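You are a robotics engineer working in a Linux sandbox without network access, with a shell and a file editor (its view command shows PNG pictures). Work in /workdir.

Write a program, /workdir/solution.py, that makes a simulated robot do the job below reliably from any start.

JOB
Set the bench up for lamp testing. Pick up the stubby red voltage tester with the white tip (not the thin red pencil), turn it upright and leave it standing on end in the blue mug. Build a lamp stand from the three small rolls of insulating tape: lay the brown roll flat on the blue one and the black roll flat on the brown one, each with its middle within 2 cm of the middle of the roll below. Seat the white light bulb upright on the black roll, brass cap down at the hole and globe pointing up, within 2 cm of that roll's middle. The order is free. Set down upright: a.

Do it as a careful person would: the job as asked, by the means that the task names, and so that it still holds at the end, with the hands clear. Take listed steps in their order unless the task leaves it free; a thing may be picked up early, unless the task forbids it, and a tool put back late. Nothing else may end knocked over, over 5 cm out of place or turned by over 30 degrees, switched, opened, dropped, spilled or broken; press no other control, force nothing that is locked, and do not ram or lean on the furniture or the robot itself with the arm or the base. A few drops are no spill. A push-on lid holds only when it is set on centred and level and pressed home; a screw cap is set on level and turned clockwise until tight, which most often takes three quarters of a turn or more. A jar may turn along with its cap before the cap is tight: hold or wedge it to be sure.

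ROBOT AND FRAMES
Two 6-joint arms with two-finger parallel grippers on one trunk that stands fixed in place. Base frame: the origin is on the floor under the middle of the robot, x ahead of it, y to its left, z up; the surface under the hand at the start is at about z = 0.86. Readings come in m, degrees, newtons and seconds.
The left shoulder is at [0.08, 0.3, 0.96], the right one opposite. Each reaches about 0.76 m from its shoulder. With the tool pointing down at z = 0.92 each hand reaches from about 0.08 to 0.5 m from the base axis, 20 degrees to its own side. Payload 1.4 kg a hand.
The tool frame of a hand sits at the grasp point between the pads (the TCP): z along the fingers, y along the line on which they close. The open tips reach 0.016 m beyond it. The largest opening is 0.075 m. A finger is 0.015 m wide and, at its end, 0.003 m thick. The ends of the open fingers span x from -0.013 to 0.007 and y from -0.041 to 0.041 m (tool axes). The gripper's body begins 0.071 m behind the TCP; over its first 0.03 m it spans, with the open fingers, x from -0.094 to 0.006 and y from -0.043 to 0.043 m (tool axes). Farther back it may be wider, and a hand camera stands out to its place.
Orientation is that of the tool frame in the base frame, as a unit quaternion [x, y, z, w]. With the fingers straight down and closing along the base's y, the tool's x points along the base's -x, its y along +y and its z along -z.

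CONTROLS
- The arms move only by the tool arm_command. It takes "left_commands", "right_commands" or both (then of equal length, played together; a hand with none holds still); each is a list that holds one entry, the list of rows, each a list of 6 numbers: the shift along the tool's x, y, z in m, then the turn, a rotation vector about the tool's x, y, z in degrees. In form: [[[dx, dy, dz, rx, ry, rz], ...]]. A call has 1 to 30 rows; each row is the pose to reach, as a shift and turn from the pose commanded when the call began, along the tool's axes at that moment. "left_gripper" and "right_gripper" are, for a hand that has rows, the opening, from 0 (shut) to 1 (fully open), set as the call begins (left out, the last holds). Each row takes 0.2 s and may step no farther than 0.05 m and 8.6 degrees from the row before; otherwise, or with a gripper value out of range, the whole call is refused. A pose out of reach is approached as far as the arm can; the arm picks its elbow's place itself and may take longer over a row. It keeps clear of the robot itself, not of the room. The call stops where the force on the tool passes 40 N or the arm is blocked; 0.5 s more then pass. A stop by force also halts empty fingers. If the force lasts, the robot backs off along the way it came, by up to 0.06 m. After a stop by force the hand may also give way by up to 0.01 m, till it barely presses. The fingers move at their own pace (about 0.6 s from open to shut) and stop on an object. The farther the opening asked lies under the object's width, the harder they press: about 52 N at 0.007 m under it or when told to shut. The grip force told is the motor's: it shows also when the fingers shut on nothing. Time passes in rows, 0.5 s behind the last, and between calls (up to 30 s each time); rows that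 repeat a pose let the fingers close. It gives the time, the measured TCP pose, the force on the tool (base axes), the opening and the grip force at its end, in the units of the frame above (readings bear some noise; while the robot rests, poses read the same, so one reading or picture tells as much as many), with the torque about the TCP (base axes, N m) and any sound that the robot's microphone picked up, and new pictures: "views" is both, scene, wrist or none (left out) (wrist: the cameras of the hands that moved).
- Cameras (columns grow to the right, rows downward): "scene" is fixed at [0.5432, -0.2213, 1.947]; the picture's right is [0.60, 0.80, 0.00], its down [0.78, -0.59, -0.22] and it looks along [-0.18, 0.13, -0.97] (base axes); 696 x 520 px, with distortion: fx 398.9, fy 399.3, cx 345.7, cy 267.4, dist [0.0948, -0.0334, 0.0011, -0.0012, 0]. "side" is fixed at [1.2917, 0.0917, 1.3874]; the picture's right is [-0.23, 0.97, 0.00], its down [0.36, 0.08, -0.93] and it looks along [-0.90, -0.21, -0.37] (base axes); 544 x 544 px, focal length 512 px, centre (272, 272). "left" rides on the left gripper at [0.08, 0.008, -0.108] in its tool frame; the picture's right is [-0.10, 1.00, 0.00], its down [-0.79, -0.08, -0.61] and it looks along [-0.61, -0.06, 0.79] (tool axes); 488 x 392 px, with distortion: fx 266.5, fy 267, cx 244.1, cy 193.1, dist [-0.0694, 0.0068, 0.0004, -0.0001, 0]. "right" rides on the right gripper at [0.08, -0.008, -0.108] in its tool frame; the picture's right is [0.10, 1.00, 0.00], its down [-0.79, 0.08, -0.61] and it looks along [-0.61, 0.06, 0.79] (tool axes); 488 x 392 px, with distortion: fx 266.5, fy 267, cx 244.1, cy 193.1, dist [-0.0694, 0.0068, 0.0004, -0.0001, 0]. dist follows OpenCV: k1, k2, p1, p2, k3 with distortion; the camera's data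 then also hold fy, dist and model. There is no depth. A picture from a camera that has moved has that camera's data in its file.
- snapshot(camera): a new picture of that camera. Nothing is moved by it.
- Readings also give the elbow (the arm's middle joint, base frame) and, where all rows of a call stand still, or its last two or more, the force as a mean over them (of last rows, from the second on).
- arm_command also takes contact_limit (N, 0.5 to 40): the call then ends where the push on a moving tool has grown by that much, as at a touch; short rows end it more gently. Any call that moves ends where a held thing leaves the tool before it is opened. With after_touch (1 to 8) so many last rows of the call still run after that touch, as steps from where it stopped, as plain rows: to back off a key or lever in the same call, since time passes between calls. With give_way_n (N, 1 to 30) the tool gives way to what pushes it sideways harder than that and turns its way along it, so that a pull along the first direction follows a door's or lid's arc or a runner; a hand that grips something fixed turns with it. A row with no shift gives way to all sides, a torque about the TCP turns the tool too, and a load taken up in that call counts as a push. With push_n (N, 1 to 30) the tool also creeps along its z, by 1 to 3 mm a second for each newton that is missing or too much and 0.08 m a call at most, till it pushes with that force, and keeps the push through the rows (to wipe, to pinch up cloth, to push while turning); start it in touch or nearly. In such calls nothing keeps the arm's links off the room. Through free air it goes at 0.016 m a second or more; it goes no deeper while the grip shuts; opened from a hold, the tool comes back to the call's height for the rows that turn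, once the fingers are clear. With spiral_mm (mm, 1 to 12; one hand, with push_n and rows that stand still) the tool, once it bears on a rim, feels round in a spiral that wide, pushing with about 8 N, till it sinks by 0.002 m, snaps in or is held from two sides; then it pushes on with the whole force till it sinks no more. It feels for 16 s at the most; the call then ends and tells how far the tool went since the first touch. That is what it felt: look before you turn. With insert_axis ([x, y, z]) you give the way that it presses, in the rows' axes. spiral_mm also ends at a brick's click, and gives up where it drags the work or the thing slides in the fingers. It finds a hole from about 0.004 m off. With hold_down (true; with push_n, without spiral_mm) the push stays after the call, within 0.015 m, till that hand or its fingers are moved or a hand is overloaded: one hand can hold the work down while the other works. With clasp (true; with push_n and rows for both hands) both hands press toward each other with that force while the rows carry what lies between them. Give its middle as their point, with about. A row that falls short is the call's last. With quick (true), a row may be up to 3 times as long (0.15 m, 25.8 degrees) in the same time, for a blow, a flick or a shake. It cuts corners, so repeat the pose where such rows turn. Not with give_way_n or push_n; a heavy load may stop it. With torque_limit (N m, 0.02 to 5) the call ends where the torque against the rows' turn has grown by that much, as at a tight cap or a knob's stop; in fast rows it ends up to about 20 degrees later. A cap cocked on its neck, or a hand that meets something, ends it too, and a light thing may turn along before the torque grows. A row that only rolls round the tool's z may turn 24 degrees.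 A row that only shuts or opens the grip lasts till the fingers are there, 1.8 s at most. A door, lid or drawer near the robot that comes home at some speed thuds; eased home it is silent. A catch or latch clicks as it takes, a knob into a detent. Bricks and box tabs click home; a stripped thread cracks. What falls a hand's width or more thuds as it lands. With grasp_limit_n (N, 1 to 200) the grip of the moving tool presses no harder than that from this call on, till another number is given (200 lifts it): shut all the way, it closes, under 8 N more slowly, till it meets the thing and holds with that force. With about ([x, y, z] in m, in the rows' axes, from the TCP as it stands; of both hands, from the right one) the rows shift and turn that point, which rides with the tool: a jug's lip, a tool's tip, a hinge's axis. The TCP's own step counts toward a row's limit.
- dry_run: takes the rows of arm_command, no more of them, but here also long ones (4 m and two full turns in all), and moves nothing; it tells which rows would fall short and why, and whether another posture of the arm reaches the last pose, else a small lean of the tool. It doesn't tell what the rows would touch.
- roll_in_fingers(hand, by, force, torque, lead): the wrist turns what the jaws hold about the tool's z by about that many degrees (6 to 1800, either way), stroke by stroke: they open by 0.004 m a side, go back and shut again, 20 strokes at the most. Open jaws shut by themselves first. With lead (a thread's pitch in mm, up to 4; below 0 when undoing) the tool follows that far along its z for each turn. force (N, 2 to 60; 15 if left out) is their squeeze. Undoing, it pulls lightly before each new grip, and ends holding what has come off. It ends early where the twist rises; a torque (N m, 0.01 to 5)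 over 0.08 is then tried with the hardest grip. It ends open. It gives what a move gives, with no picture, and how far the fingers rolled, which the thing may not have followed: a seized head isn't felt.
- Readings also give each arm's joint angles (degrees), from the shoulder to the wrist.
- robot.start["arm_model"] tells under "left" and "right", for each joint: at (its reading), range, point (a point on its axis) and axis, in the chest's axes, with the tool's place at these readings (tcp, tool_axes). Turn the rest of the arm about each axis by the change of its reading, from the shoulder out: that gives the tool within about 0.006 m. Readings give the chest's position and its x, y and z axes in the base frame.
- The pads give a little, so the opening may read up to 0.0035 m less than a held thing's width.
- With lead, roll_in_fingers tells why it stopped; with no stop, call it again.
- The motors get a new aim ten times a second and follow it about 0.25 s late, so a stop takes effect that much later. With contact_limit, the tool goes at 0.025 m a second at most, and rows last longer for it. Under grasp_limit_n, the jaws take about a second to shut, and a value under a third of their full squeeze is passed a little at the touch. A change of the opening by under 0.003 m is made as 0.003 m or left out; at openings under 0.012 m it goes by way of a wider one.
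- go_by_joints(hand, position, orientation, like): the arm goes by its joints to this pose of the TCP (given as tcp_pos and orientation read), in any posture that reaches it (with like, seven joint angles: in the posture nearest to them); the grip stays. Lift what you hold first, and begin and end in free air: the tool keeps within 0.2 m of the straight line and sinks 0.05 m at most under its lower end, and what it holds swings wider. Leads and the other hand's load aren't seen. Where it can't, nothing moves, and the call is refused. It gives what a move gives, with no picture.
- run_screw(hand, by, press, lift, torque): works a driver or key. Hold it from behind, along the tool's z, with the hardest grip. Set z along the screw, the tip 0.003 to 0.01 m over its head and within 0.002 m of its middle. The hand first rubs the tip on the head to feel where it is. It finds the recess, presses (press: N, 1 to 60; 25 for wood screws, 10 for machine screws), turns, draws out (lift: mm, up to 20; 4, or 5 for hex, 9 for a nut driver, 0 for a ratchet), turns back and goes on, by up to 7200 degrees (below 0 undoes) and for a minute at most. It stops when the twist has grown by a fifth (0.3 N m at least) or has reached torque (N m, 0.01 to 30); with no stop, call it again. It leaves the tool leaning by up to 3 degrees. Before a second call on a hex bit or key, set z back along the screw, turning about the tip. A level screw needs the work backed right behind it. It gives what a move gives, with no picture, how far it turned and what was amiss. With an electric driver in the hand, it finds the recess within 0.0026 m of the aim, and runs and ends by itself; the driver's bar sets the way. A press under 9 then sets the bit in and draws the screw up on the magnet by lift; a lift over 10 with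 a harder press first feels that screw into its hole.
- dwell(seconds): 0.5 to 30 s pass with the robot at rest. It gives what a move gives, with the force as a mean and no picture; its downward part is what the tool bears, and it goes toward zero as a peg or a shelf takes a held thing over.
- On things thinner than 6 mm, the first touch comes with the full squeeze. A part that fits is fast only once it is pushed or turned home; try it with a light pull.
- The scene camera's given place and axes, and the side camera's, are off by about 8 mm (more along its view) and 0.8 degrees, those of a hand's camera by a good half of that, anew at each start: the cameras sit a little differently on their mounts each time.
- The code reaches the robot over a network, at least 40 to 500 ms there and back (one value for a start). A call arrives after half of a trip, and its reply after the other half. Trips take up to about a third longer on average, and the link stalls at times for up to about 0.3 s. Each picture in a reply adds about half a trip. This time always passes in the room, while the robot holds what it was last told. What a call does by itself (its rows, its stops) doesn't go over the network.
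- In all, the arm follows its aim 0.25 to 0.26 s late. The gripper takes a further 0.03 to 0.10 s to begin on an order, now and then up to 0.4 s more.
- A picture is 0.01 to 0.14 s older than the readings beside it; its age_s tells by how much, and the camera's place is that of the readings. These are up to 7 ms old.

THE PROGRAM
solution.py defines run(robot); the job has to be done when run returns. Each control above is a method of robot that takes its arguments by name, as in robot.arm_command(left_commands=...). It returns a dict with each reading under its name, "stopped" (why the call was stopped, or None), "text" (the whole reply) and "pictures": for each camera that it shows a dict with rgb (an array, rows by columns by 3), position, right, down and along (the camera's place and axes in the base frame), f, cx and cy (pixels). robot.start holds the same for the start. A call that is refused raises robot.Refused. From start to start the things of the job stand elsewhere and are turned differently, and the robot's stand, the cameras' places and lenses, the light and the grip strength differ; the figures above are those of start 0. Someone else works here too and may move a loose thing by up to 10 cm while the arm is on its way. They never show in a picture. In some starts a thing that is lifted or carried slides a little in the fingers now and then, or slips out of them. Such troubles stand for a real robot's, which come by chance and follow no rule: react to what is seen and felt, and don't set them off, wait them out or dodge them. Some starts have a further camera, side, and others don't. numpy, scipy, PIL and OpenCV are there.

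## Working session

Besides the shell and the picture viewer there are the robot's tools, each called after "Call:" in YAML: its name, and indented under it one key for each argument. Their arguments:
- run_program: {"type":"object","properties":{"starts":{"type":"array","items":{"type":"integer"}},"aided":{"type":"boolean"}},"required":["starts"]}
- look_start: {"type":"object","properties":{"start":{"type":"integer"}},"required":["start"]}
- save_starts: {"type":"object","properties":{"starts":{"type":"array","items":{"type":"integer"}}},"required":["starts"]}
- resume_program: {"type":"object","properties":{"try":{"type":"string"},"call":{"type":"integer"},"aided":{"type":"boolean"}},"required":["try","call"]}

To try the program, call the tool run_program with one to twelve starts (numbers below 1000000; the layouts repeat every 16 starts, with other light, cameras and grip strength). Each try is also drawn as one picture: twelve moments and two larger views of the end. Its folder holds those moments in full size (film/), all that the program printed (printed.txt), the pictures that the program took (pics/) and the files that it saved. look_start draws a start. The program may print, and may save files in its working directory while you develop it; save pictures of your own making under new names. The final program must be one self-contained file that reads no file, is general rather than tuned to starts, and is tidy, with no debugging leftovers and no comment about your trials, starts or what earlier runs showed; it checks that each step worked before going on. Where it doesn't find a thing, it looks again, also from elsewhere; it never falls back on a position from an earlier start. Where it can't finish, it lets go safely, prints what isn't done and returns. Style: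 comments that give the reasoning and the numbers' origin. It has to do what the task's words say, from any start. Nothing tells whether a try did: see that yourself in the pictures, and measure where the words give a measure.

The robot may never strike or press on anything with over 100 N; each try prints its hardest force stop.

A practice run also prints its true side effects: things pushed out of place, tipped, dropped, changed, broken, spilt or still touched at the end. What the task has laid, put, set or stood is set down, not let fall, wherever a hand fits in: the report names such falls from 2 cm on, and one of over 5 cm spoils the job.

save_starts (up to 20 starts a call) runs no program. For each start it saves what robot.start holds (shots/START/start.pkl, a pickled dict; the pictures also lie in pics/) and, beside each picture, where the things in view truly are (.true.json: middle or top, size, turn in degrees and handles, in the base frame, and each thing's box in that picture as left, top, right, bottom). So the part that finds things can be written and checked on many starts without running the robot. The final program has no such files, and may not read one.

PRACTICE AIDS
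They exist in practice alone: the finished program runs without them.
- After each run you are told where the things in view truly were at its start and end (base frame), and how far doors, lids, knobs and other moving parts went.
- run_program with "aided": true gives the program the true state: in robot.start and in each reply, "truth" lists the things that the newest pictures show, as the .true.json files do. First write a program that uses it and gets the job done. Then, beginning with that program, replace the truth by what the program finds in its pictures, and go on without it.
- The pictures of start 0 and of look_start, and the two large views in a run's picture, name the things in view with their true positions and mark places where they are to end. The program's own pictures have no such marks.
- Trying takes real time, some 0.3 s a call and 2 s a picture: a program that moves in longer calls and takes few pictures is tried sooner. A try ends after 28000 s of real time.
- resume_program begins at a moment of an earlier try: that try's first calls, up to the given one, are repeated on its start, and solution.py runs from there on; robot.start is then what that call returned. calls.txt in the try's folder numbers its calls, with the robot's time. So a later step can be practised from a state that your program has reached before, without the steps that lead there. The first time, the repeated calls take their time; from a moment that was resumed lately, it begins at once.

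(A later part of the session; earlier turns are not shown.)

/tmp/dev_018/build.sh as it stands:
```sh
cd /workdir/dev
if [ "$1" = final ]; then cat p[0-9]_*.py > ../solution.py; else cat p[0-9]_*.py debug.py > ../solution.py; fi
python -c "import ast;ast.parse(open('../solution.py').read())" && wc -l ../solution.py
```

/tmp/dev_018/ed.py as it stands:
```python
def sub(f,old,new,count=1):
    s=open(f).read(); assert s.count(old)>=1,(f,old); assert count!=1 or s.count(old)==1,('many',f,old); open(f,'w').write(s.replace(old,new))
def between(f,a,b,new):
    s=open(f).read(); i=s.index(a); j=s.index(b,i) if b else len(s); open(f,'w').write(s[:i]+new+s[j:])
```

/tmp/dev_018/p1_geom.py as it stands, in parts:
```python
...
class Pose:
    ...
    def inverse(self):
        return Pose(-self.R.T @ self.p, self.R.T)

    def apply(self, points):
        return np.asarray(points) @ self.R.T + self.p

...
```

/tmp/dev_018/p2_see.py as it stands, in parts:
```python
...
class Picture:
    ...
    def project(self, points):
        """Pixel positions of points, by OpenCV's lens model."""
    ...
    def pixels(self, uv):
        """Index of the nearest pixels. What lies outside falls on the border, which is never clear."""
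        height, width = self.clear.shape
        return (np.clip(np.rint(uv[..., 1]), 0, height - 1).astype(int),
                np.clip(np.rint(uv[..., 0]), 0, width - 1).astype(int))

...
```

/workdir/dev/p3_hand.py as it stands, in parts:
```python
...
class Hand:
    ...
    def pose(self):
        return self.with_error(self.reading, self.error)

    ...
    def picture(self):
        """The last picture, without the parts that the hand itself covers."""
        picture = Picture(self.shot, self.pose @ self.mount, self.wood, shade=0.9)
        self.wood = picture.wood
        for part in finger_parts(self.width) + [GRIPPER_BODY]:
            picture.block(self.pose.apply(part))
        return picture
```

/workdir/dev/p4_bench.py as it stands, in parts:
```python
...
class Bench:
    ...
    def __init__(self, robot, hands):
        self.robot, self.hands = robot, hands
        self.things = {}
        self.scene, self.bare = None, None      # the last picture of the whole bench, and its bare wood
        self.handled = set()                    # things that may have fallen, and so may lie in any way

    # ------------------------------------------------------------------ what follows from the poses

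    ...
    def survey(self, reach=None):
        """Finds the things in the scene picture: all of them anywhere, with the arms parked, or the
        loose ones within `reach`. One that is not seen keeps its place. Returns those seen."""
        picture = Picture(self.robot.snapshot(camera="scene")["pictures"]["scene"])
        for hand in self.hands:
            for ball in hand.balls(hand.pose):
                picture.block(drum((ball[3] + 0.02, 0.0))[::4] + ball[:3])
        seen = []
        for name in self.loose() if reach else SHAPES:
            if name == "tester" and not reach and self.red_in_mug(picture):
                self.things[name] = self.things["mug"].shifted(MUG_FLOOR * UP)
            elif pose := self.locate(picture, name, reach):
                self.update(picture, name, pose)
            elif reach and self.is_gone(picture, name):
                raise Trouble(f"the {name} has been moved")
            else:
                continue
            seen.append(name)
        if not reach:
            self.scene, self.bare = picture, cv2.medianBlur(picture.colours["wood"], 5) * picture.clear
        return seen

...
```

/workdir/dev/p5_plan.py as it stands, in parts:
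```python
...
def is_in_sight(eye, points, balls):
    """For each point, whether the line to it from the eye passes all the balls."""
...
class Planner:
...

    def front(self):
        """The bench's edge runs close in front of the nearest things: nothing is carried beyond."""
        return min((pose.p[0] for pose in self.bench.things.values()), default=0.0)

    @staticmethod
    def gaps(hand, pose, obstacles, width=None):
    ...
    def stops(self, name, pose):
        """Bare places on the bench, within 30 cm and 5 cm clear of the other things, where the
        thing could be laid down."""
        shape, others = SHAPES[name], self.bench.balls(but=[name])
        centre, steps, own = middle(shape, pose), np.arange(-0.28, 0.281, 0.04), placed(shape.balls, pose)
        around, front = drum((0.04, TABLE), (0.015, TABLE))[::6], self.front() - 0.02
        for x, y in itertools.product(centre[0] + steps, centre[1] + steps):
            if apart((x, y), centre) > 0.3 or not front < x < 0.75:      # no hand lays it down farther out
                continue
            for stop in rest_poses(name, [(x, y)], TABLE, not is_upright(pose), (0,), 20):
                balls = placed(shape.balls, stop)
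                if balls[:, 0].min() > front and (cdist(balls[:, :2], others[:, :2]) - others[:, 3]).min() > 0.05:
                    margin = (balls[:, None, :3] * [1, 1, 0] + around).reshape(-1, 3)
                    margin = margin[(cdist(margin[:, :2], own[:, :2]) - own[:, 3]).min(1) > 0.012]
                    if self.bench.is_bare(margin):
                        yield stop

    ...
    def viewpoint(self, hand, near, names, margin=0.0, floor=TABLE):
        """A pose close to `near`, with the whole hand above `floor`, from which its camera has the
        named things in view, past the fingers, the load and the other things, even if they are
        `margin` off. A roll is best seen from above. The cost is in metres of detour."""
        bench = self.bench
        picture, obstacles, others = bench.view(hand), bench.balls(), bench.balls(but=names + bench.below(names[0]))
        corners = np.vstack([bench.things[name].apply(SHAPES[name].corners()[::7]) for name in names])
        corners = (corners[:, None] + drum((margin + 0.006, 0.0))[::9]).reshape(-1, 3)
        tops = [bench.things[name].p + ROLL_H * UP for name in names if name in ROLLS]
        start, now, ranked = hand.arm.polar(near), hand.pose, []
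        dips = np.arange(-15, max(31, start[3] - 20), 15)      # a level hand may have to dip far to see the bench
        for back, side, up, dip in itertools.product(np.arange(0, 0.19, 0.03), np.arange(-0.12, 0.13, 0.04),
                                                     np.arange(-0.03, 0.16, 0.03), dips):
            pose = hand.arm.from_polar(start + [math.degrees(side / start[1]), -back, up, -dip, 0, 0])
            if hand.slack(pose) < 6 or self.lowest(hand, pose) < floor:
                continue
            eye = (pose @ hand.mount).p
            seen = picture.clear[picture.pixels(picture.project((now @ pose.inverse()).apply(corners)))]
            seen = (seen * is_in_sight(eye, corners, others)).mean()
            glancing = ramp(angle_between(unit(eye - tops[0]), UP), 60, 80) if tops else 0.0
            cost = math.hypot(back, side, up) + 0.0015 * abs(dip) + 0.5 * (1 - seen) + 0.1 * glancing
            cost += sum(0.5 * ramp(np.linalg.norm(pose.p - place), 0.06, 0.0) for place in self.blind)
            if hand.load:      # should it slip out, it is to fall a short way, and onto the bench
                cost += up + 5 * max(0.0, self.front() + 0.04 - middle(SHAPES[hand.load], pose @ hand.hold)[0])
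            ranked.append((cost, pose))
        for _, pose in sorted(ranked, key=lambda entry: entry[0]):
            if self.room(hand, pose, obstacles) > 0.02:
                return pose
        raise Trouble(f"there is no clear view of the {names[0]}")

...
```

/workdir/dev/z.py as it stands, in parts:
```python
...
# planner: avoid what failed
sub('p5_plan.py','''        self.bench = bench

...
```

```bash
cd /workdir/dev; python - <<'E'
from ed import *
sub('p5_plan.py','''    def front(self):
        """The bench's edge runs close in front of the nearest things: nothing is carried beyond."""
        return min((pose.p[0] for pose in self.bench.things.values()), default=0.0)

''','')
sub('p5_plan.py',"self.front() - 0.02","self.bench.front - 0.02")
sub('p5_plan.py',"self.front() + 0.04","bench.front + 0.04")
sub('p5_plan.py','''            seen = picture.clear[picture.pixels(picture.project((now @ pose.inverse()).apply(corners)))]
            seen = (seen * is_in_sight(eye, corners, others)).mean()
''','''            seen = picture.clear[picture.pixels(picture.project((now @ pose.inverse()).apply(corners)))]
            hidden = 1 - (seen * is_in_sight(eye, corners, others)).mean()
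''')
sub('p5_plan.py',"0.5 * (1 - seen) + 0.1 * glancing","0.5 * (hidden + hidden ** 3) + 0.1 * glancing")
sub('p4_bench.py','''        self.handled = set()                    # things that may have fallen, and so may lie in any way
''','''        self.handled = set()                    # things that may have fallen, and so may lie in any way
        self.front = math.inf                   # the least x of any thing so far: the bench ends close before it
''')
sub('p4_bench.py','''            seen.append(name)
        if not reach:
''','''            seen.append(name)
        self.front = min([self.front] + [pose.p[0] for pose in self.things.values()])
        if not reach:
''')
E
grep -n "front" p*.py | grep -v probe; sh build.sh; cp -r /workdir/dev /tmp/dev_023
```

```text
p2_see.py:206:        median of the yellowish, unclipped pixels on the front part of the bench, which is mostly bare."""
p4_bench.py:44:        self.front = math.inf                   # the least x of any thing so far: the bench ends close before it
p4_bench.py:112:        self.front = min([self.front] + [pose.p[0] for pose in self.things.values()])
p5_plan.py:192:        around, front = drum((0.04, TABLE), (0.015, TABLE))[::6], self.bench.front - 0.02
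p5_plan.py:194:            if apart((x, y), centre) > 0.3 or not front < x < 0.75:      # no hand lays it down farther out
p5_plan.py:198:                if balls[:, 0].min() > front and (cdist(balls[:, :2], others[:, :2]) - others[:, 3]).min() > 0.05:
p5_plan.py:261:                cost += up + 5 * max(0.0, bench.front + 0.04 - middle(SHAPES[hand.load], pose @ hand.hold)[0])
1884 ../solution.py
```

Call:
run_program:
  starts: [236,252,226,227,229,230,232,233,234,237,238,224]
  aided: true

```text
start 236: the program ran to its end; ended at 260 s after 143 calls; force stops 0; side effects: none; picture: runs/023_start236/film.png
truly, at the start (base frame, m): voltage pen middle [0.475, 0.277, 0.87], turned -30.0 degrees; mug middle [0.487, 0.092, 0.907], turned -112.0 degrees; roll of insulating tape middle [0.543, -0.241, 0.869], turned 12.0 degrees; roll of insulating tape middle [0.637, -0.137, 0.869], turned -116.0 degrees; roll of insulating tape middle [0.487, -0.076, 0.869], turned -172.0 degrees; lamp marked a middle [0.747, -0.325, 0.906], turned 35.0 degrees; voltage pen power switch middle [0.445, 0.295, 0.884], turned to -7.0 degrees (shut -7.0, open 7.0); right rail screw middle [0.791, 0.22, 0.903], slid to 0.0 (shut 0.0, open 0.016); carcass rail middle [0.8, 0.3, 0.878], turned -93.0 degrees; right rail bracket middle [0.804, 0.22, 0.903], turned to -0.0 degrees (shut 0.0, open 90.0); front leg plate middle [0.78, -0.52, 0.877], turned -90.0 degrees; left dowel middle [0.794, 0.09, 0.906], slid to 0.0 (shut 0.0, open 0.012)
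truly, at the end (base frame, m): voltage pen middle [0.483, 0.12, 0.94], turned 150.0 degrees; mug middle [0.487, 0.093, 0.907], turned -112.0 degrees; roll of insulating tape middle [0.641, -0.136, 0.888], turned 21.0 degrees; roll of insulating tape middle [0.637, -0.137, 0.869], turned -116.0 degrees; roll of insulating tape middle [0.645, -0.134, 0.907], turned 178.0 degrees; lamp marked a middle [0.64, -0.136, 0.963], turned 56.0 degrees
truly, parts that move: voltage pen power switch turns from -7 (shut) to 7 (open) degrees: -7 at the start, -7 to -7 on the way, -7 at the end; right rail screw slides from 0 (shut) to 16 (open) mm: 0 at the start, 0 to 0 on the way, 0 at the end; right rail bracket turns from 0 (shut) to 90 (open) degrees: -0 at the start, -0 to -0 on the way, -0 at the end; left dowel slides from 0 (shut) to 12 (open) mm: 0 at the start, 0 to 0 on the way, 0 at the end; left rail screw slides from 0 (shut) to 16 (open) mm: 0 at the start, 0 to 0 on the way, 0 at the end; left rail bracket turns from 0 (shut) to 90 (open) degrees: -0 at the start, -0 to -0 on the way, -0 at the end; right dowel slides from 0 (shut) to 12 (open) mm: 0 at the start, 0 to 0 on the way, 0 at the end
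The bench is set up for lamp testing.

start 252: the program ran to its end; ended at 226 s after 132 calls; force stops 0; side effects: none; picture: runs/023_start252/film.png
truly, at the start (base frame, m): voltage pen middle [0.475, 0.277, 0.87], turned -30.0 degrees; mug middle [0.487, 0.092, 0.907], turned -112.0 degrees; roll of insulating tape middle [0.543, -0.241, 0.869], turned 12.0 degrees; roll of insulating tape middle [0.637, -0.137, 0.869], turned -116.0 degrees; roll of insulating tape middle [0.487, -0.076, 0.869], turned -172.0 degrees; lamp marked a middle [0.747, -0.325, 0.906], turned 35.0 degrees; voltage pen power switch middle [0.445, 0.295, 0.884], turned to -7.0 degrees (shut -7.0, open 7.0); right rail screw middle [0.791, 0.22, 0.903], slid to 0.0 (shut 0.0, open 0.016); carcass rail middle [0.8, 0.3, 0.878], turned -93.0 degrees; right rail bracket middle [0.804, 0.22, 0.903], turned to -0.0 degrees (shut 0.0, open 90.0); left rail bracket middle [0.812, 0.379, 0.903], turned to -0.0 degrees (shut 0.0, open 90.0); front leg plate middle [0.78, -0.52, 0.877], turned -90.0 degrees; left dowel middle [0.794, 0.09, 0.906], slid to 0.0 (shut 0.0, open 0.012)
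truly, at the end (base frame, m): voltage pen middle [0.483, 0.115, 0.938], turned 145.0 degrees; mug middle [0.487, 0.092, 0.907], turned -112.0 degrees; roll of insulating tape middle [0.642, -0.133, 0.888], turned 31.0 degrees; roll of insulating tape middle [0.637, -0.137, 0.869], turned -116.0 degrees; roll of insulating tape middle [0.645, -0.132, 0.907], turned 168.0 degrees; lamp marked a middle [0.644, -0.133, 0.963], turned 45.0 degrees
truly, parts that move: voltage pen power switch turns from -7 (shut) to 7 (open) degrees: -7 at the start, -7 to -7 on the way, -7 at the end; right rail screw slides from 0 (shut) to 16 (open) mm: 0 at the start, 0 to 0 on the way, 0 at the end; right rail bracket turns from 0 (shut) to 90 (open) degrees: -0 at the start, -0 to -0 on the way, -0 at the end; left rail bracket turns from 0 (shut) to 90 (open) degrees: -0 at the start, -0 to -0 on the way, -0 at the end; left dowel slides from 0 (shut) to 12 (open) mm: 0 at the start, 0 to 0 on the way, 0 at the end; left rail screw slides from 0 (shut) to 16 (open) mm: 0 at the start, 0 to 0 on the way, 0 at the end; right dowel slides from 0 (shut) to 12 (open) mm: 0 at the start, 0 to 0 on the way, 0 at the end; hot glue gun trigger slides from 0 (shut) to 8 (open) mm: -0 at the start, -0 to -0 on the way, -0 at the end
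The bench is set up for lamp testing.

start 226: the program ran to its end; ended at 323 s after 156 calls; force stops 0; side effects: none; picture: runs/023_start226/film.png
truly, at the start (base frame, m): voltage pen middle [0.654, 0.32, 0.87], turned 105.0 degrees; mug middle [0.566, 0.107, 0.907], turned 153.0 degrees; roll of insulating tape middle [0.594, -0.223, 0.869], turned -50.0 degrees; roll of insulating tape middle [0.62, -0.027, 0.869], turned -26.0 degrees; roll of insulating tape middle [0.481, -0.144, 0.869], turned -8.0 degrees; lamp marked a middle [0.772, -0.28, 0.906], turned -3.0 degrees; voltage pen power switch middle [0.663, 0.286, 0.884], turned to -7.0 degrees (shut -7.0, open 7.0); right rail screw middle [0.841, 0.27, 0.903], slid to 0.0 (shut 0.0, open 0.016)
truly, at the end (base frame, m): voltage pen middle [0.579, 0.118, 0.942], turned 101.0 degrees; mug middle [0.566, 0.107, 0.907], turned 153.0 degrees; roll of insulating tape middle [0.624, -0.023, 0.888], turned -30.0 degrees; roll of insulating tape middle [0.62, -0.027, 0.869], turned -26.0 degrees; roll of insulating tape middle [0.626, -0.02, 0.907], turned 23.0 degrees; lamp marked a middle [0.623, -0.02, 0.963], turned 27.0 degrees
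truly, parts that move: voltage pen power switch turns from -7 (shut) to 7 (open) degrees: -7 at the start, -7 to -7 on the way, -7 at the end; right rail screw slides from 0 (shut) to 16 (open) mm: 0 at the start, 0 to 0 on the way, 0 at the end; left rail screw slides from 0 (shut) to 16 (open) mm: 0 at the start, 0 to 0 on the way, 0 at the end; left rail bracket turns from 0 (shut) to 90 (open) degrees: -0 at the start, -0 to -0 on the way, -0 at the end; right rail bracket turns from 0 (shut) to 90 (open) degrees: -0 at the start, -0 to -0 on the way, -0 at the end; left dowel slides from 0 (shut) to 12 (open) mm: 0 at the start, 0 to 0 on the way, 0 at the end; right dowel slides from 0 (shut) to 12 (open) mm: 0 at the start, 0 to 0 on the way, 0 at the end
While trying to lay the black roll on the brown one: the black roll has moved.
The bench is set up for lamp testing.

start 227: the program ran to its end; ended at 282 s after 162 calls; force stops 0; side effects: none; picture: runs/023_start227/film.png
truly, at the start (base frame, m): voltage pen middle [0.548, 0.223, 0.87], turned -12.0 degrees; mug middle [0.713, -0.052, 0.907], turned -105.0 degrees; roll of insulating tape middle [0.567, -0.383, 0.869], turned -125.0 degrees; roll of insulating tape middle [0.59, -0.186, 0.869], turned -82.0 degrees; roll of insulating tape middle [0.487, -0.05, 0.869], turned -131.0 degrees; lamp marked a middle [0.706, -0.37, 0.906], turned -133.0 degrees; voltage pen power switch middle [0.513, 0.23, 0.884], turned to -7.0 degrees (shut -7.0, open 7.0)
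truly, at the end (base frame, m): voltage pen middle [0.699, -0.027, 0.942], turned 156.0 degrees; mug middle [0.713, -0.052, 0.907], turned -105.0 degrees; roll of insulating tape middle [0.589, -0.188, 0.888], turned -104.0 degrees; roll of insulating tape middle [0.59, -0.186, 0.869], turned -82.0 degrees; roll of insulating tape middle [0.591, -0.188, 0.907], turned -151.0 degrees; lamp marked a middle [0.592, -0.187, 0.963], turned -112.0 degrees
truly, parts that move: voltage pen power switch turns from -7 (shut) to 7 (open) degrees: -7 at the start, -7 to -7 on the way, -7 at the end; right rail screw slides from 0 (shut) to 16 (open) mm: 0 at the start, 0 to 0 on the way, 0 at the end; right rail bracket turns from 0 (shut) to 90 (open) degrees: -0 at the start, -0 to -0 on the way, -0 at the end; left rail bracket turns from 0 (shut) to 90 (open) degrees: -0 at the start, -0 to -0 on the way, -0 at the end; left dowel slides from 0 (shut) to 12 (open) mm: 0 at the start, 0 to 0 on the way, 0 at the end; right dowel slides from 0 (shut) to 12 (open) mm: 0 at the start, 0 to 0 on the way, 0 at the end; left rail screw slides from 0 (shut) to 16 (open) mm: 0 at the start, 0 to 0 on the way, 0 at the end; hot glue gun trigger slides from 0 (shut) to 8 (open) mm: -0 at the start, -0 to -0 on the way, -0 at the end
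The bench is set up for lamp testing.

start 229: the program ran to its end; ended at 276 s after 158 calls; force stops 0; side effects: none; picture: runs/023_start229/film.png
truly, at the start (base frame, m): voltage pen middle [0.515, 0.117, 0.87], turned -76.0 degrees; mug middle [0.64, -0.028, 0.907], turned 1.0 degrees; roll of insulating tape middle [0.461, -0.197, 0.869], turned 78.0 degrees; roll of insulating tape middle [0.633, -0.237, 0.869], turned -112.0 degrees; roll of insulating tape middle [0.485, -0.086, 0.869], turned -94.0 degrees; lamp marked a middle [0.633, -0.369, 0.906], turned 93.0 degrees; voltage pen power switch middle [0.506, 0.151, 0.884], turned to -7.0 degrees (shut -7.0, open 7.0); left rail screw middle [0.799, 0.33, 0.903], slid to 0.0 (shut 0.0, open 0.016); carcass rail middle [0.8, 0.25, 0.878], turned -93.0 degrees; right rail screw middle [0.791, 0.17, 0.903], slid to 0.0 (shut 0.0, open 0.016); left rail bracket middle [0.812, 0.329, 0.903], turned to -0.0 degrees (shut 0.0, open 90.0); right rail bracket middle [0.804, 0.17, 0.903], turned to -0.0 degrees (shut 0.0, open 90.0)
truly, at the end (base frame, m): voltage pen middle [0.628, -0.032, 0.942], turned 78.0 degrees; mug middle [0.64, -0.028, 0.907], turned 2.0 degrees; roll of insulating tape middle [0.635, -0.237, 0.888], turned 77.0 degrees; roll of insulating tape middle [0.633, -0.237, 0.869], turned -112.0 degrees; roll of insulating tape middle [0.639, -0.236, 0.907], turned -114.0 degrees; lamp marked a middle [0.639, -0.236, 0.963], turned 113.0 degrees
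truly, parts that move: voltage pen power switch turns from -7 (shut) to 7 (open) degrees: -7 at the start, -7 to -7 on the way, -7 at the end; left rail screw slides from 0 (shut) to 16 (open) mm: 0 at the start, 0 to 0 on the way, 0 at the end; right rail screw slides from 0 (shut) to 16 (open) mm: 0 at the start, 0 to 0 on the way, 0 at the end; left rail bracket turns from 0 (shut) to 90 (open) degrees: -0 at the start, -0 to -0 on the way, -0 at the end; right rail bracket turns from 0 (shut) to 90 (open) degrees: -0 at the start, -0 to -0 on the way, -0 at the end; left dowel slides from 0 (shut) to 12 (open) mm: 0 at the start, 0 to 0 on the way, 0 at the end; right dowel slides from 0 (shut) to 12 (open) mm: 0 at the start, 0 to 0 on the way, 0 at the end
The bench is set up for lamp testing.

start 230: the program ran to its end; ended at 337 s after 166 calls; force stops 0; side effects: none; picture: runs/023_start230/film.png
truly, at the start (base frame, m): voltage pen middle [0.55, 0.275, 0.87], turned -27.0 degrees; mug middle [0.667, 0.079, 0.907], turned -179.0 degrees; roll of insulating tape middle [0.593, -0.137, 0.869], turned 71.0 degrees; roll of insulating tape middle [0.446, -0.1, 0.869], turned -148.0 degrees; roll of insulating tape middle [0.528, 0.008, 0.869], turned 154.0 degrees; lamp marked a middle [0.728, -0.258, 0.906], turned 95.0 degrees; voltage pen power switch middle [0.519, 0.291, 0.884], turned to -7.0 degrees (shut -7.0, open 7.0); front leg plate middle [0.78, -0.52, 0.877], turned -90.0 degrees
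truly, at the end (base frame, m): voltage pen middle [0.668, 0.08, 0.941], turned 155.0 degrees; mug middle [0.667, 0.079, 0.907], turned -179.0 degrees; roll of insulating tape middle [0.447, -0.099, 0.888], turned 72.0 degrees; roll of insulating tape middle [0.446, -0.1, 0.869], turned -148.0 degrees; roll of insulating tape middle [0.446, -0.1, 0.907], turned 140.0 degrees; lamp marked a middle [0.447, -0.1, 0.963], turned 125.0 degrees
truly, parts that move: voltage pen power switch turns from -7 (shut) to 7 (open) degrees: -7 at the start, -7 to -7 on the way, -7 at the end; left rail screw slides from 0 (shut) to 16 (open) mm: 0 at the start, 0 to 0 on the way, 0 at the end; right rail screw slides from 0 (shut) to 16 (open) mm: 0 at the start, 0 to 0 on the way, 0 at the end; left rail bracket turns from 0 (shut) to 90 (open) degrees: -0 at the start, -0 to -0 on the way, -0 at the end; right rail bracket turns from 0 (shut) to 90 (open) degrees: -0 at the start, -0 to -0 on the way, -0 at the end; left dowel slides from 0 (shut) to 12 (open) mm: 0 at the start, 0 to 0 on the way, 0 at the end; right dowel slides from 0 (shut) to 12 (open) mm: 0 at the start, 0 to 0 on the way, 0 at the end
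The bench is set up for lamp testing.

start 232: the program ran to its end; ended at 578 s after 297 calls; force stops 0; side effects: none; picture: runs/023_start232/film.png
truly, at the start (base frame, m): voltage pen middle [0.485, 0.194, 0.87], turned 69.0 degrees; mug middle [0.675, -0.028, 0.907], turned -109.0 degrees; roll of insulating tape middle [0.482, -0.182, 0.869], turned -160.0 degrees; roll of insulating tape middle [0.595, -0.275, 0.869], turned 59.0 degrees; roll of insulating tape middle [0.464, -0.06, 0.869], turned 137.0 degrees; lamp marked a middle [0.487, -0.306, 0.906], turned -101.0 degrees; voltage pen power switch middle [0.473, 0.161, 0.884], turned to -7.0 degrees (shut -7.0, open 7.0); left rail screw middle [0.799, 0.33, 0.903], slid to 0.0 (shut 0.0, open 0.016); carcass rail middle [0.8, 0.25, 0.878], turned -93.0 degrees; left rail bracket middle [0.812, 0.329, 0.903], turned to -0.0 degrees (shut 0.0, open 90.0); right rail screw middle [0.791, 0.17, 0.903], slid to 0.0 (shut 0.0, open 0.016); right rail bracket middle [0.804, 0.17, 0.903], turned to -0.0 degrees (shut 0.0, open 90.0)
truly, at the end (base frame, m): voltage pen middle [0.675, -0.016, 0.942], turned -165.0 degrees; mug middle [0.675, -0.028, 0.907], turned -109.0 degrees; roll of insulating tape middle [0.595, -0.274, 0.888], turned 170.0 degrees; roll of insulating tape middle [0.595, -0.275, 0.869], turned 59.0 degrees; roll of insulating tape middle [0.596, -0.273, 0.907], turned 97.0 degrees; lamp marked a middle [0.597, -0.273, 0.963], turned -100.0 degrees
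truly, parts that move: voltage pen power switch turns from -7 (shut) to 7 (open) degrees: -7 at the start, -7 to -6.9 on the way, -7 at the end; left rail screw slides from 0 (shut) to 16 (open) mm: 0 at the start, 0 to 0 on the way, 0 at the end; left rail bracket turns from 0 (shut) to 90 (open) degrees: -0 at the start, -0 to -0 on the way, -0 at the end; right rail screw slides from 0 (shut) to 16 (open) mm: 0 at the start, 0 to 0 on the way, 0 at the end; right rail bracket turns from 0 (shut) to 90 (open) degrees: -0 at the start, -0 to -0 on the way, -0 at the end; left dowel slides from 0 (shut) to 12 (open) mm: 0 at the start, 0 to 0 on the way, 0 at the end; right dowel slides from 0 (shut) to 12 (open) mm: 0 at the start, 0 to 0 on the way, 0 at the end; hot glue gun trigger slides from 0 (shut) to 8 (open) mm: -0 at the start, -0 to -0 on the way, -0 at the end
While trying to stand the voltage tester in the mug: the tester slipped out of the fingers.
While trying to stand the voltage tester in the mug: the tester cannot be set down as it is held.
While trying to stand the voltage tester in the mug: the tester cannot be set down as it is held.
While trying to lay the black roll on the brown one: the black roll slipped out of the fingers.
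The bench is set up for lamp testing.

start 233: the program ran to its end; ended at 624 s after 264 calls; force stops 0; side effects: none; picture: runs/023_start233/film.png
truly, at the start (base frame, m): voltage pen middle [0.503, 0.137, 0.87], turned -177.0 degrees; mug middle [0.65, 0.029, 0.907], turned 85.0 degrees; roll of insulating tape middle [0.409, -0.245, 0.869], turned -8.0 degrees; roll of insulating tape middle [0.475, -0.138, 0.869], turned -172.0 degrees; roll of insulating tape middle [0.426, 0.001, 0.869], turned 10.0 degrees; lamp marked a middle [0.53, -0.311, 0.906], turned 106.0 degrees; voltage pen power switch middle [0.538, 0.139, 0.884], turned to -7.0 degrees (shut -7.0, open 7.0); right rail screw middle [0.741, 0.27, 0.903], slid to 0.0 (shut 0.0, open 0.016); carcass rail middle [0.75, 0.35, 0.878], turned -93.0 degrees; right rail bracket middle [0.754, 0.27, 0.903], turned to -0.0 degrees (shut 0.0, open 90.0); left dowel middle [0.744, 0.14, 0.906], slid to 0.0 (shut 0.0, open 0.012); dowelled rail middle [0.75, 0.07, 0.878], turned -85.0 degrees
truly, at the end (base frame, m): voltage pen middle [0.644, 0.014, 0.938], turned 148.0 degrees; mug middle [0.657, 0.025, 0.907], turned 88.0 degrees; roll of insulating tape middle [0.477, -0.139, 0.888], turned 2.0 degrees; roll of insulating tape middle [0.475, -0.138, 0.869], turned -172.0 degrees; roll of insulating tape middle [0.476, -0.138, 0.907], turned -12.0 degrees; lamp marked a middle [0.479, -0.137, 0.963], turned 127.0 degrees
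truly, parts that move: voltage pen power switch turns from -7 (shut) to 7 (open) degrees: -7 at the start, -7 to -7 on the way, -7 at the end; right rail screw slides from 0 (shut) to 16 (open) mm: 0 at the start, 0 to 0 on the way, 0 at the end; right rail bracket turns from 0 (shut) to 90 (open) degrees: -0 at the start, -0 to -0 on the way, -0 at the end; left dowel slides from 0 (shut) to 12 (open) mm: 0 at the start, 0 to 0 on the way, 0 at the end; right dowel slides from 0 (shut) to 12 (open) mm: 0 at the start, 0 to 0 on the way, 0 at the end; left rail screw slides from 0 (shut) to 16 (open) mm: 0 at the start, 0 to 0 on the way, 0 at the end; left rail bracket turns from 0 (shut) to 90 (open) degrees: -0 at the start, -0 to -0 on the way, -0 at the end; hot glue gun trigger slides from 0 (shut) to 8 (open) mm: -0 at the start, -0 to -0 on the way, -0 at the end
While trying to stand the voltage tester in the mug: the tester has moved.
While trying to stand the voltage tester in the mug: the tester slipped out of the fingers.
While trying to stand the voltage tester in the mug: the fingers do not get round the tester.
While trying to stand the voltage tester in the mug: the fingers do not get round the tester.
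The bench is set up for lamp testing.

start 234: the program ran to its end; ended at 264 s after 153 calls; force stops 0; side effects: none; picture: runs/023_start234/film.png
truly, at the start (base frame, m): voltage pen middle [0.435, 0.318, 0.87], turned 117.0 degrees; mug middle [0.683, 0.019, 0.907], turned -84.0 degrees; roll of insulating tape middle [0.442, -0.168, 0.869], turned -115.0 degrees; roll of insulating tape middle [0.567, -0.05, 0.869], turned 159.0 degrees; roll of insulating tape middle [0.427, 0.008, 0.869], turned 87.0 degrees; lamp marked a middle [0.658, -0.26, 0.906], turned 40.0 degrees; voltage pen power switch middle [0.451, 0.287, 0.884], turned to -7.0 degrees (shut -7.0, open 7.0); front leg plate middle [0.78, -0.47, 0.877], turned -90.0 degrees
truly, at the end (base frame, m): voltage pen middle [0.663, 0.042, 0.942], turned 161.0 degrees; mug middle [0.683, 0.019, 0.907], turned -84.0 degrees; roll of insulating tape middle [0.571, -0.045, 0.888], turned -113.0 degrees; roll of insulating tape middle [0.567, -0.05, 0.869], turned 159.0 degrees; roll of insulating tape middle [0.576, -0.045, 0.907], turned 68.0 degrees; lamp marked a middle [0.572, -0.05, 0.963], turned 71.0 degrees
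truly, parts that move: voltage pen power switch turns from -7 (shut) to 7 (open) degrees: -7 at the start, -7 to -6.9 on the way, -6.9 at the end; right rail screw slides from 0 (shut) to 16 (open) mm: 0 at the start, 0 to 0 on the way, 0 at the end; left rail screw slides from 0 (shut) to 16 (open) mm: 0 at the start, 0 to 0 on the way, 0 at the end; right rail bracket turns from 0 (shut) to 90 (open) degrees: -0 at the start, -0 to -0 on the way, -0 at the end; left rail bracket turns from 0 (shut) to 90 (open) degrees: -0 at the start, -0 to -0 on the way, -0 at the end; left dowel slides from 0 (shut) to 12 (open) mm: 0 at the start, 0 to 0 on the way, 0 at the end; right dowel slides from 0 (shut) to 12 (open) mm: 0 at the start, 0 to 0 on the way, 0 at the end; hot glue gun heat switch turns from -7 (shut) to 7 (open) degrees: -7 at the start, -7 to -7 on the way, -7 at the end
While trying to stand the voltage tester in the mug: the tester has moved.
The bench is set up for lamp testing.

start 237: the program ran to its end; ended at 309 s after 172 calls; force stops 0; side effects: none; picture: runs/023_start237/film.png
truly, at the start (base frame, m): voltage pen middle [0.464, 0.101, 0.87], turned -67.0 degrees; mug middle [0.599, -0.025, 0.907], turned -52.0 degrees; roll of insulating tape middle [0.463, -0.407, 0.869], turned 103.0 degrees; roll of insulating tape middle [0.569, -0.198, 0.869], turned 63.0 degrees; roll of insulating tape middle [0.396, -0.087, 0.869], turned 175.0 degrees; lamp marked a middle [0.675, -0.249, 0.906], turned -9.0 degrees; voltage pen power switch middle [0.45, 0.133, 0.884], turned to -7.0 degrees (shut -7.0, open 7.0); left rail screw middle [0.749, 0.33, 0.903], slid to 0.0 (shut 0.0, open 0.016); carcass rail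 middle [0.75, 0.25, 0.878], turned -93.0 degrees; left rail bracket middle [0.762, 0.329, 0.903], turned to -0.0 degrees (shut 0.0, open 90.0); right rail screw middle [0.741, 0.17, 0.903], slid to 0.0 (shut 0.0, open 0.016); right rail bracket middle [0.754, 0.17, 0.903], turned to -0.0 degrees (shut 0.0, open 90.0); right dowel middle [0.756, -0.1, 0.906], slid to 0.0 (shut 0.0, open 0.012); front leg plate middle [0.73, -0.57, 0.877], turned -90.0 degrees; left dowel middle [0.744, 0.04, 0.906], slid to 0.0 (shut 0.0, open 0.012); dowelled rail middle [0.75, -0.03, 0.878], turned -85.0 degrees
truly, at the end (base frame, m): voltage pen middle [0.572, 0.0, 0.942], turned 150.0 degrees; mug middle [0.599, -0.025, 0.907], turned -52.0 degrees; roll of insulating tape middle [0.569, -0.198, 0.888], turned 132.0 degrees; roll of insulating tape middle [0.569, -0.198, 0.869], turned 63.0 degrees; roll of insulating tape middle [0.569, -0.197, 0.907], turned 155.0 degrees; lamp marked a middle [0.569, -0.198, 0.963], turned -10.0 degrees
truly, parts that move: voltage pen power switch turns from -7 (shut) to 7 (open) degrees: -7 at the start, -7 to -7 on the way, -7 at the end; left rail screw slides from 0 (shut) to 16 (open) mm: 0 at the start, 0 to 0 on the way, 0 at the end; left rail bracket turns from 0 (shut) to 90 (open) degrees: -0 at the start, -0 to -0 on the way, -0 at the end; right rail screw slides from 0 (shut) to 16 (open) mm: 0 at the start, 0 to 0 on the way, 0 at the end; right rail bracket turns from 0 (shut) to 90 (open) degrees: -0 at the start, -0 to -0 on the way, -0 at the end; right dowel slides from 0 (shut) to 12 (open) mm: 0 at the start, 0 to 0 on the way, 0 at the end; left dowel slides from 0 (shut) to 12 (open) mm: 0 at the start, 0 to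 0 on the way, 0 at the end
While trying to lay the black roll on the brown one: the black roll slipped out of the fingers.
While trying to lay the black roll on the brown one: the black roll slipped out of the fingers.
The bench is set up for lamp testing.

start 238: the program ran to its end; ended at 269 s after 133 calls; force stops 0; side effects: none; picture: runs/023_start238/film.png
truly, at the start (base frame, m): voltage pen middle [0.588, 0.224, 0.87], turned 90.0 degrees; mug middle [0.617, 0.086, 0.907], turned 168.0 degrees; roll of insulating tape middle [0.583, -0.228, 0.869], turned 62.0 degrees; roll of insulating tape middle [0.478, -0.158, 0.869], turned -81.0 degrees; roll of insulating tape middle [0.441, -0.058, 0.869], turned -79.0 degrees; lamp marked a middle [0.707, -0.154, 0.906], turned 170.0 degrees; voltage pen power switch middle [0.588, 0.189, 0.884], turned to -7.0 degrees (shut -7.0, open 7.0); right rail screw middle [0.791, 0.22, 0.903], slid to 0.0 (shut 0.0, open 0.016); carcass rail middle [0.8, 0.3, 0.878], turned -93.0 degrees; right rail bracket middle [0.804, 0.22, 0.903], turned to -0.0 degrees (shut 0.0, open 90.0); front leg plate middle [0.78, -0.52, 0.877], turned -90.0 degrees; left dowel middle [0.794, 0.09, 0.906], slid to 0.0 (shut 0.0, open 0.012)
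truly, at the end (base frame, m): voltage pen middle [0.617, 0.087, 0.942], turned 161.0 degrees; mug middle [0.617, 0.086, 0.907], turned 168.0 degrees; roll of insulating tape middle [0.477, -0.158, 0.888], turned 73.0 degrees; roll of insulating tape middle [0.478, -0.158, 0.869], turned -81.0 degrees; roll of insulating tape middle [0.475, -0.158, 0.907], turned -102.0 degrees; lamp marked a middle [0.475, -0.156, 0.963], turned 171.0 degrees
truly, parts that move: voltage pen power switch turns from -7 (shut) to 7 (open) degrees: -7 at the start, -7 to -7 on the way, -7 at the end; right rail screw slides from 0 (shut) to 16 (open) mm: 0 at the start, 0 to 0 on the way, 0 at the end; right rail bracket turns from 0 (shut) to 90 (open) degrees: -0 at the start, -0 to -0 on the way, -0 at the end; left dowel slides from 0 (shut) to 12 (open) mm: 0 at the start, 0 to 0 on the way, 0 at the end; right dowel slides from 0 (shut) to 12 (open) mm: 0 at the start, 0 to 0 on the way, 0 at the end; left rail screw slides from 0 (shut) to 16 (open) mm: 0 at the start, 0 to 0 on the way, 0 at the end; left rail bracket turns from 0 (shut) to 90 (open) degrees: -0 at the start, -0 to -0 on the way, -0 at the end
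The bench is set up for lamp testing.

start 224: the program ran to its end; ended at 381 s after 199 calls; force stops 0; side effects: none; picture: runs/023_start224/film.png
truly, at the start (base frame, m): voltage pen middle [0.495, 0.206, 0.87], turned -32.0 degrees; mug middle [0.541, 0.058, 0.907], turned -49.0 degrees; roll of insulating tape middle [0.532, -0.203, 0.869], turned -6.0 degrees; roll of insulating tape middle [0.57, -0.078, 0.869], turned 121.0 degrees; roll of insulating tape middle [0.435, -0.219, 0.869], turned -99.0 degrees; lamp marked a middle [0.7, -0.334, 0.906], turned -115.0 degrees; voltage pen power switch middle [0.465, 0.225, 0.884], turned to -7.0 degrees (shut -7.0, open 7.0); right rail screw middle [0.791, 0.22, 0.903], slid to 0.0 (shut 0.0, open 0.016); carcass rail middle [0.8, 0.3, 0.878], turned -93.0 degrees; right rail bracket middle [0.804, 0.22, 0.903], turned to -0.0 degrees (shut 0.0, open 90.0); left rail bracket middle [0.812, 0.379, 0.903], turned to -0.0 degrees (shut 0.0, open 90.0); front leg plate middle [0.78, -0.52, 0.877], turned -90.0 degrees; left dowel middle [0.794, 0.09, 0.906], slid to 0.0 (shut 0.0, open 0.012)
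truly, at the end (base frame, m): voltage pen middle [0.546, 0.067, 0.942], turned -51.0 degrees; mug middle [0.541, 0.058, 0.907], turned -49.0 degrees; roll of insulating tape middle [0.571, -0.078, 0.888], turned 4.0 degrees; roll of insulating tape middle [0.57, -0.078, 0.869], turned 121.0 degrees; roll of insulating tape middle [0.573, -0.078, 0.907], turned -78.0 degrees; lamp marked a middle [0.575, -0.077, 0.963], turned -96.0 degrees
truly, parts that move: voltage pen power switch turns from -7 (shut) to 7 (open) degrees: -7 at the start, -7 to -7 on the way, -7 at the end; right rail screw slides from 0 (shut) to 16 (open) mm: 0 at the start, 0 to 0 on the way, 0 at the end; right rail bracket turns from 0 (shut) to 90 (open) degrees: -0 at the start, -0 to -0 on the way, -0 at the end; left rail bracket turns from 0 (shut) to 90 (open) degrees: -0 at the start, -0 to -0 on the way, -0 at the end; left dowel slides from 0 (shut) to 12 (open) mm: 0 at the start, 0 to 0 on the way, 0 at the end; left rail screw slides from 0 (shut) to 16 (open) mm: 0 at the start, 0 to 0 on the way, 0 at the end; right dowel slides from 0 (shut) to 12 (open) mm: 0 at the start, 0 to 0 on the way, 0 at the end
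While trying to stand the voltage tester in the mug: the tester slipped out of the fingers.
While trying to lay the black roll on the brown one: the black roll has moved.
The bench is set up for lamp testing.
```

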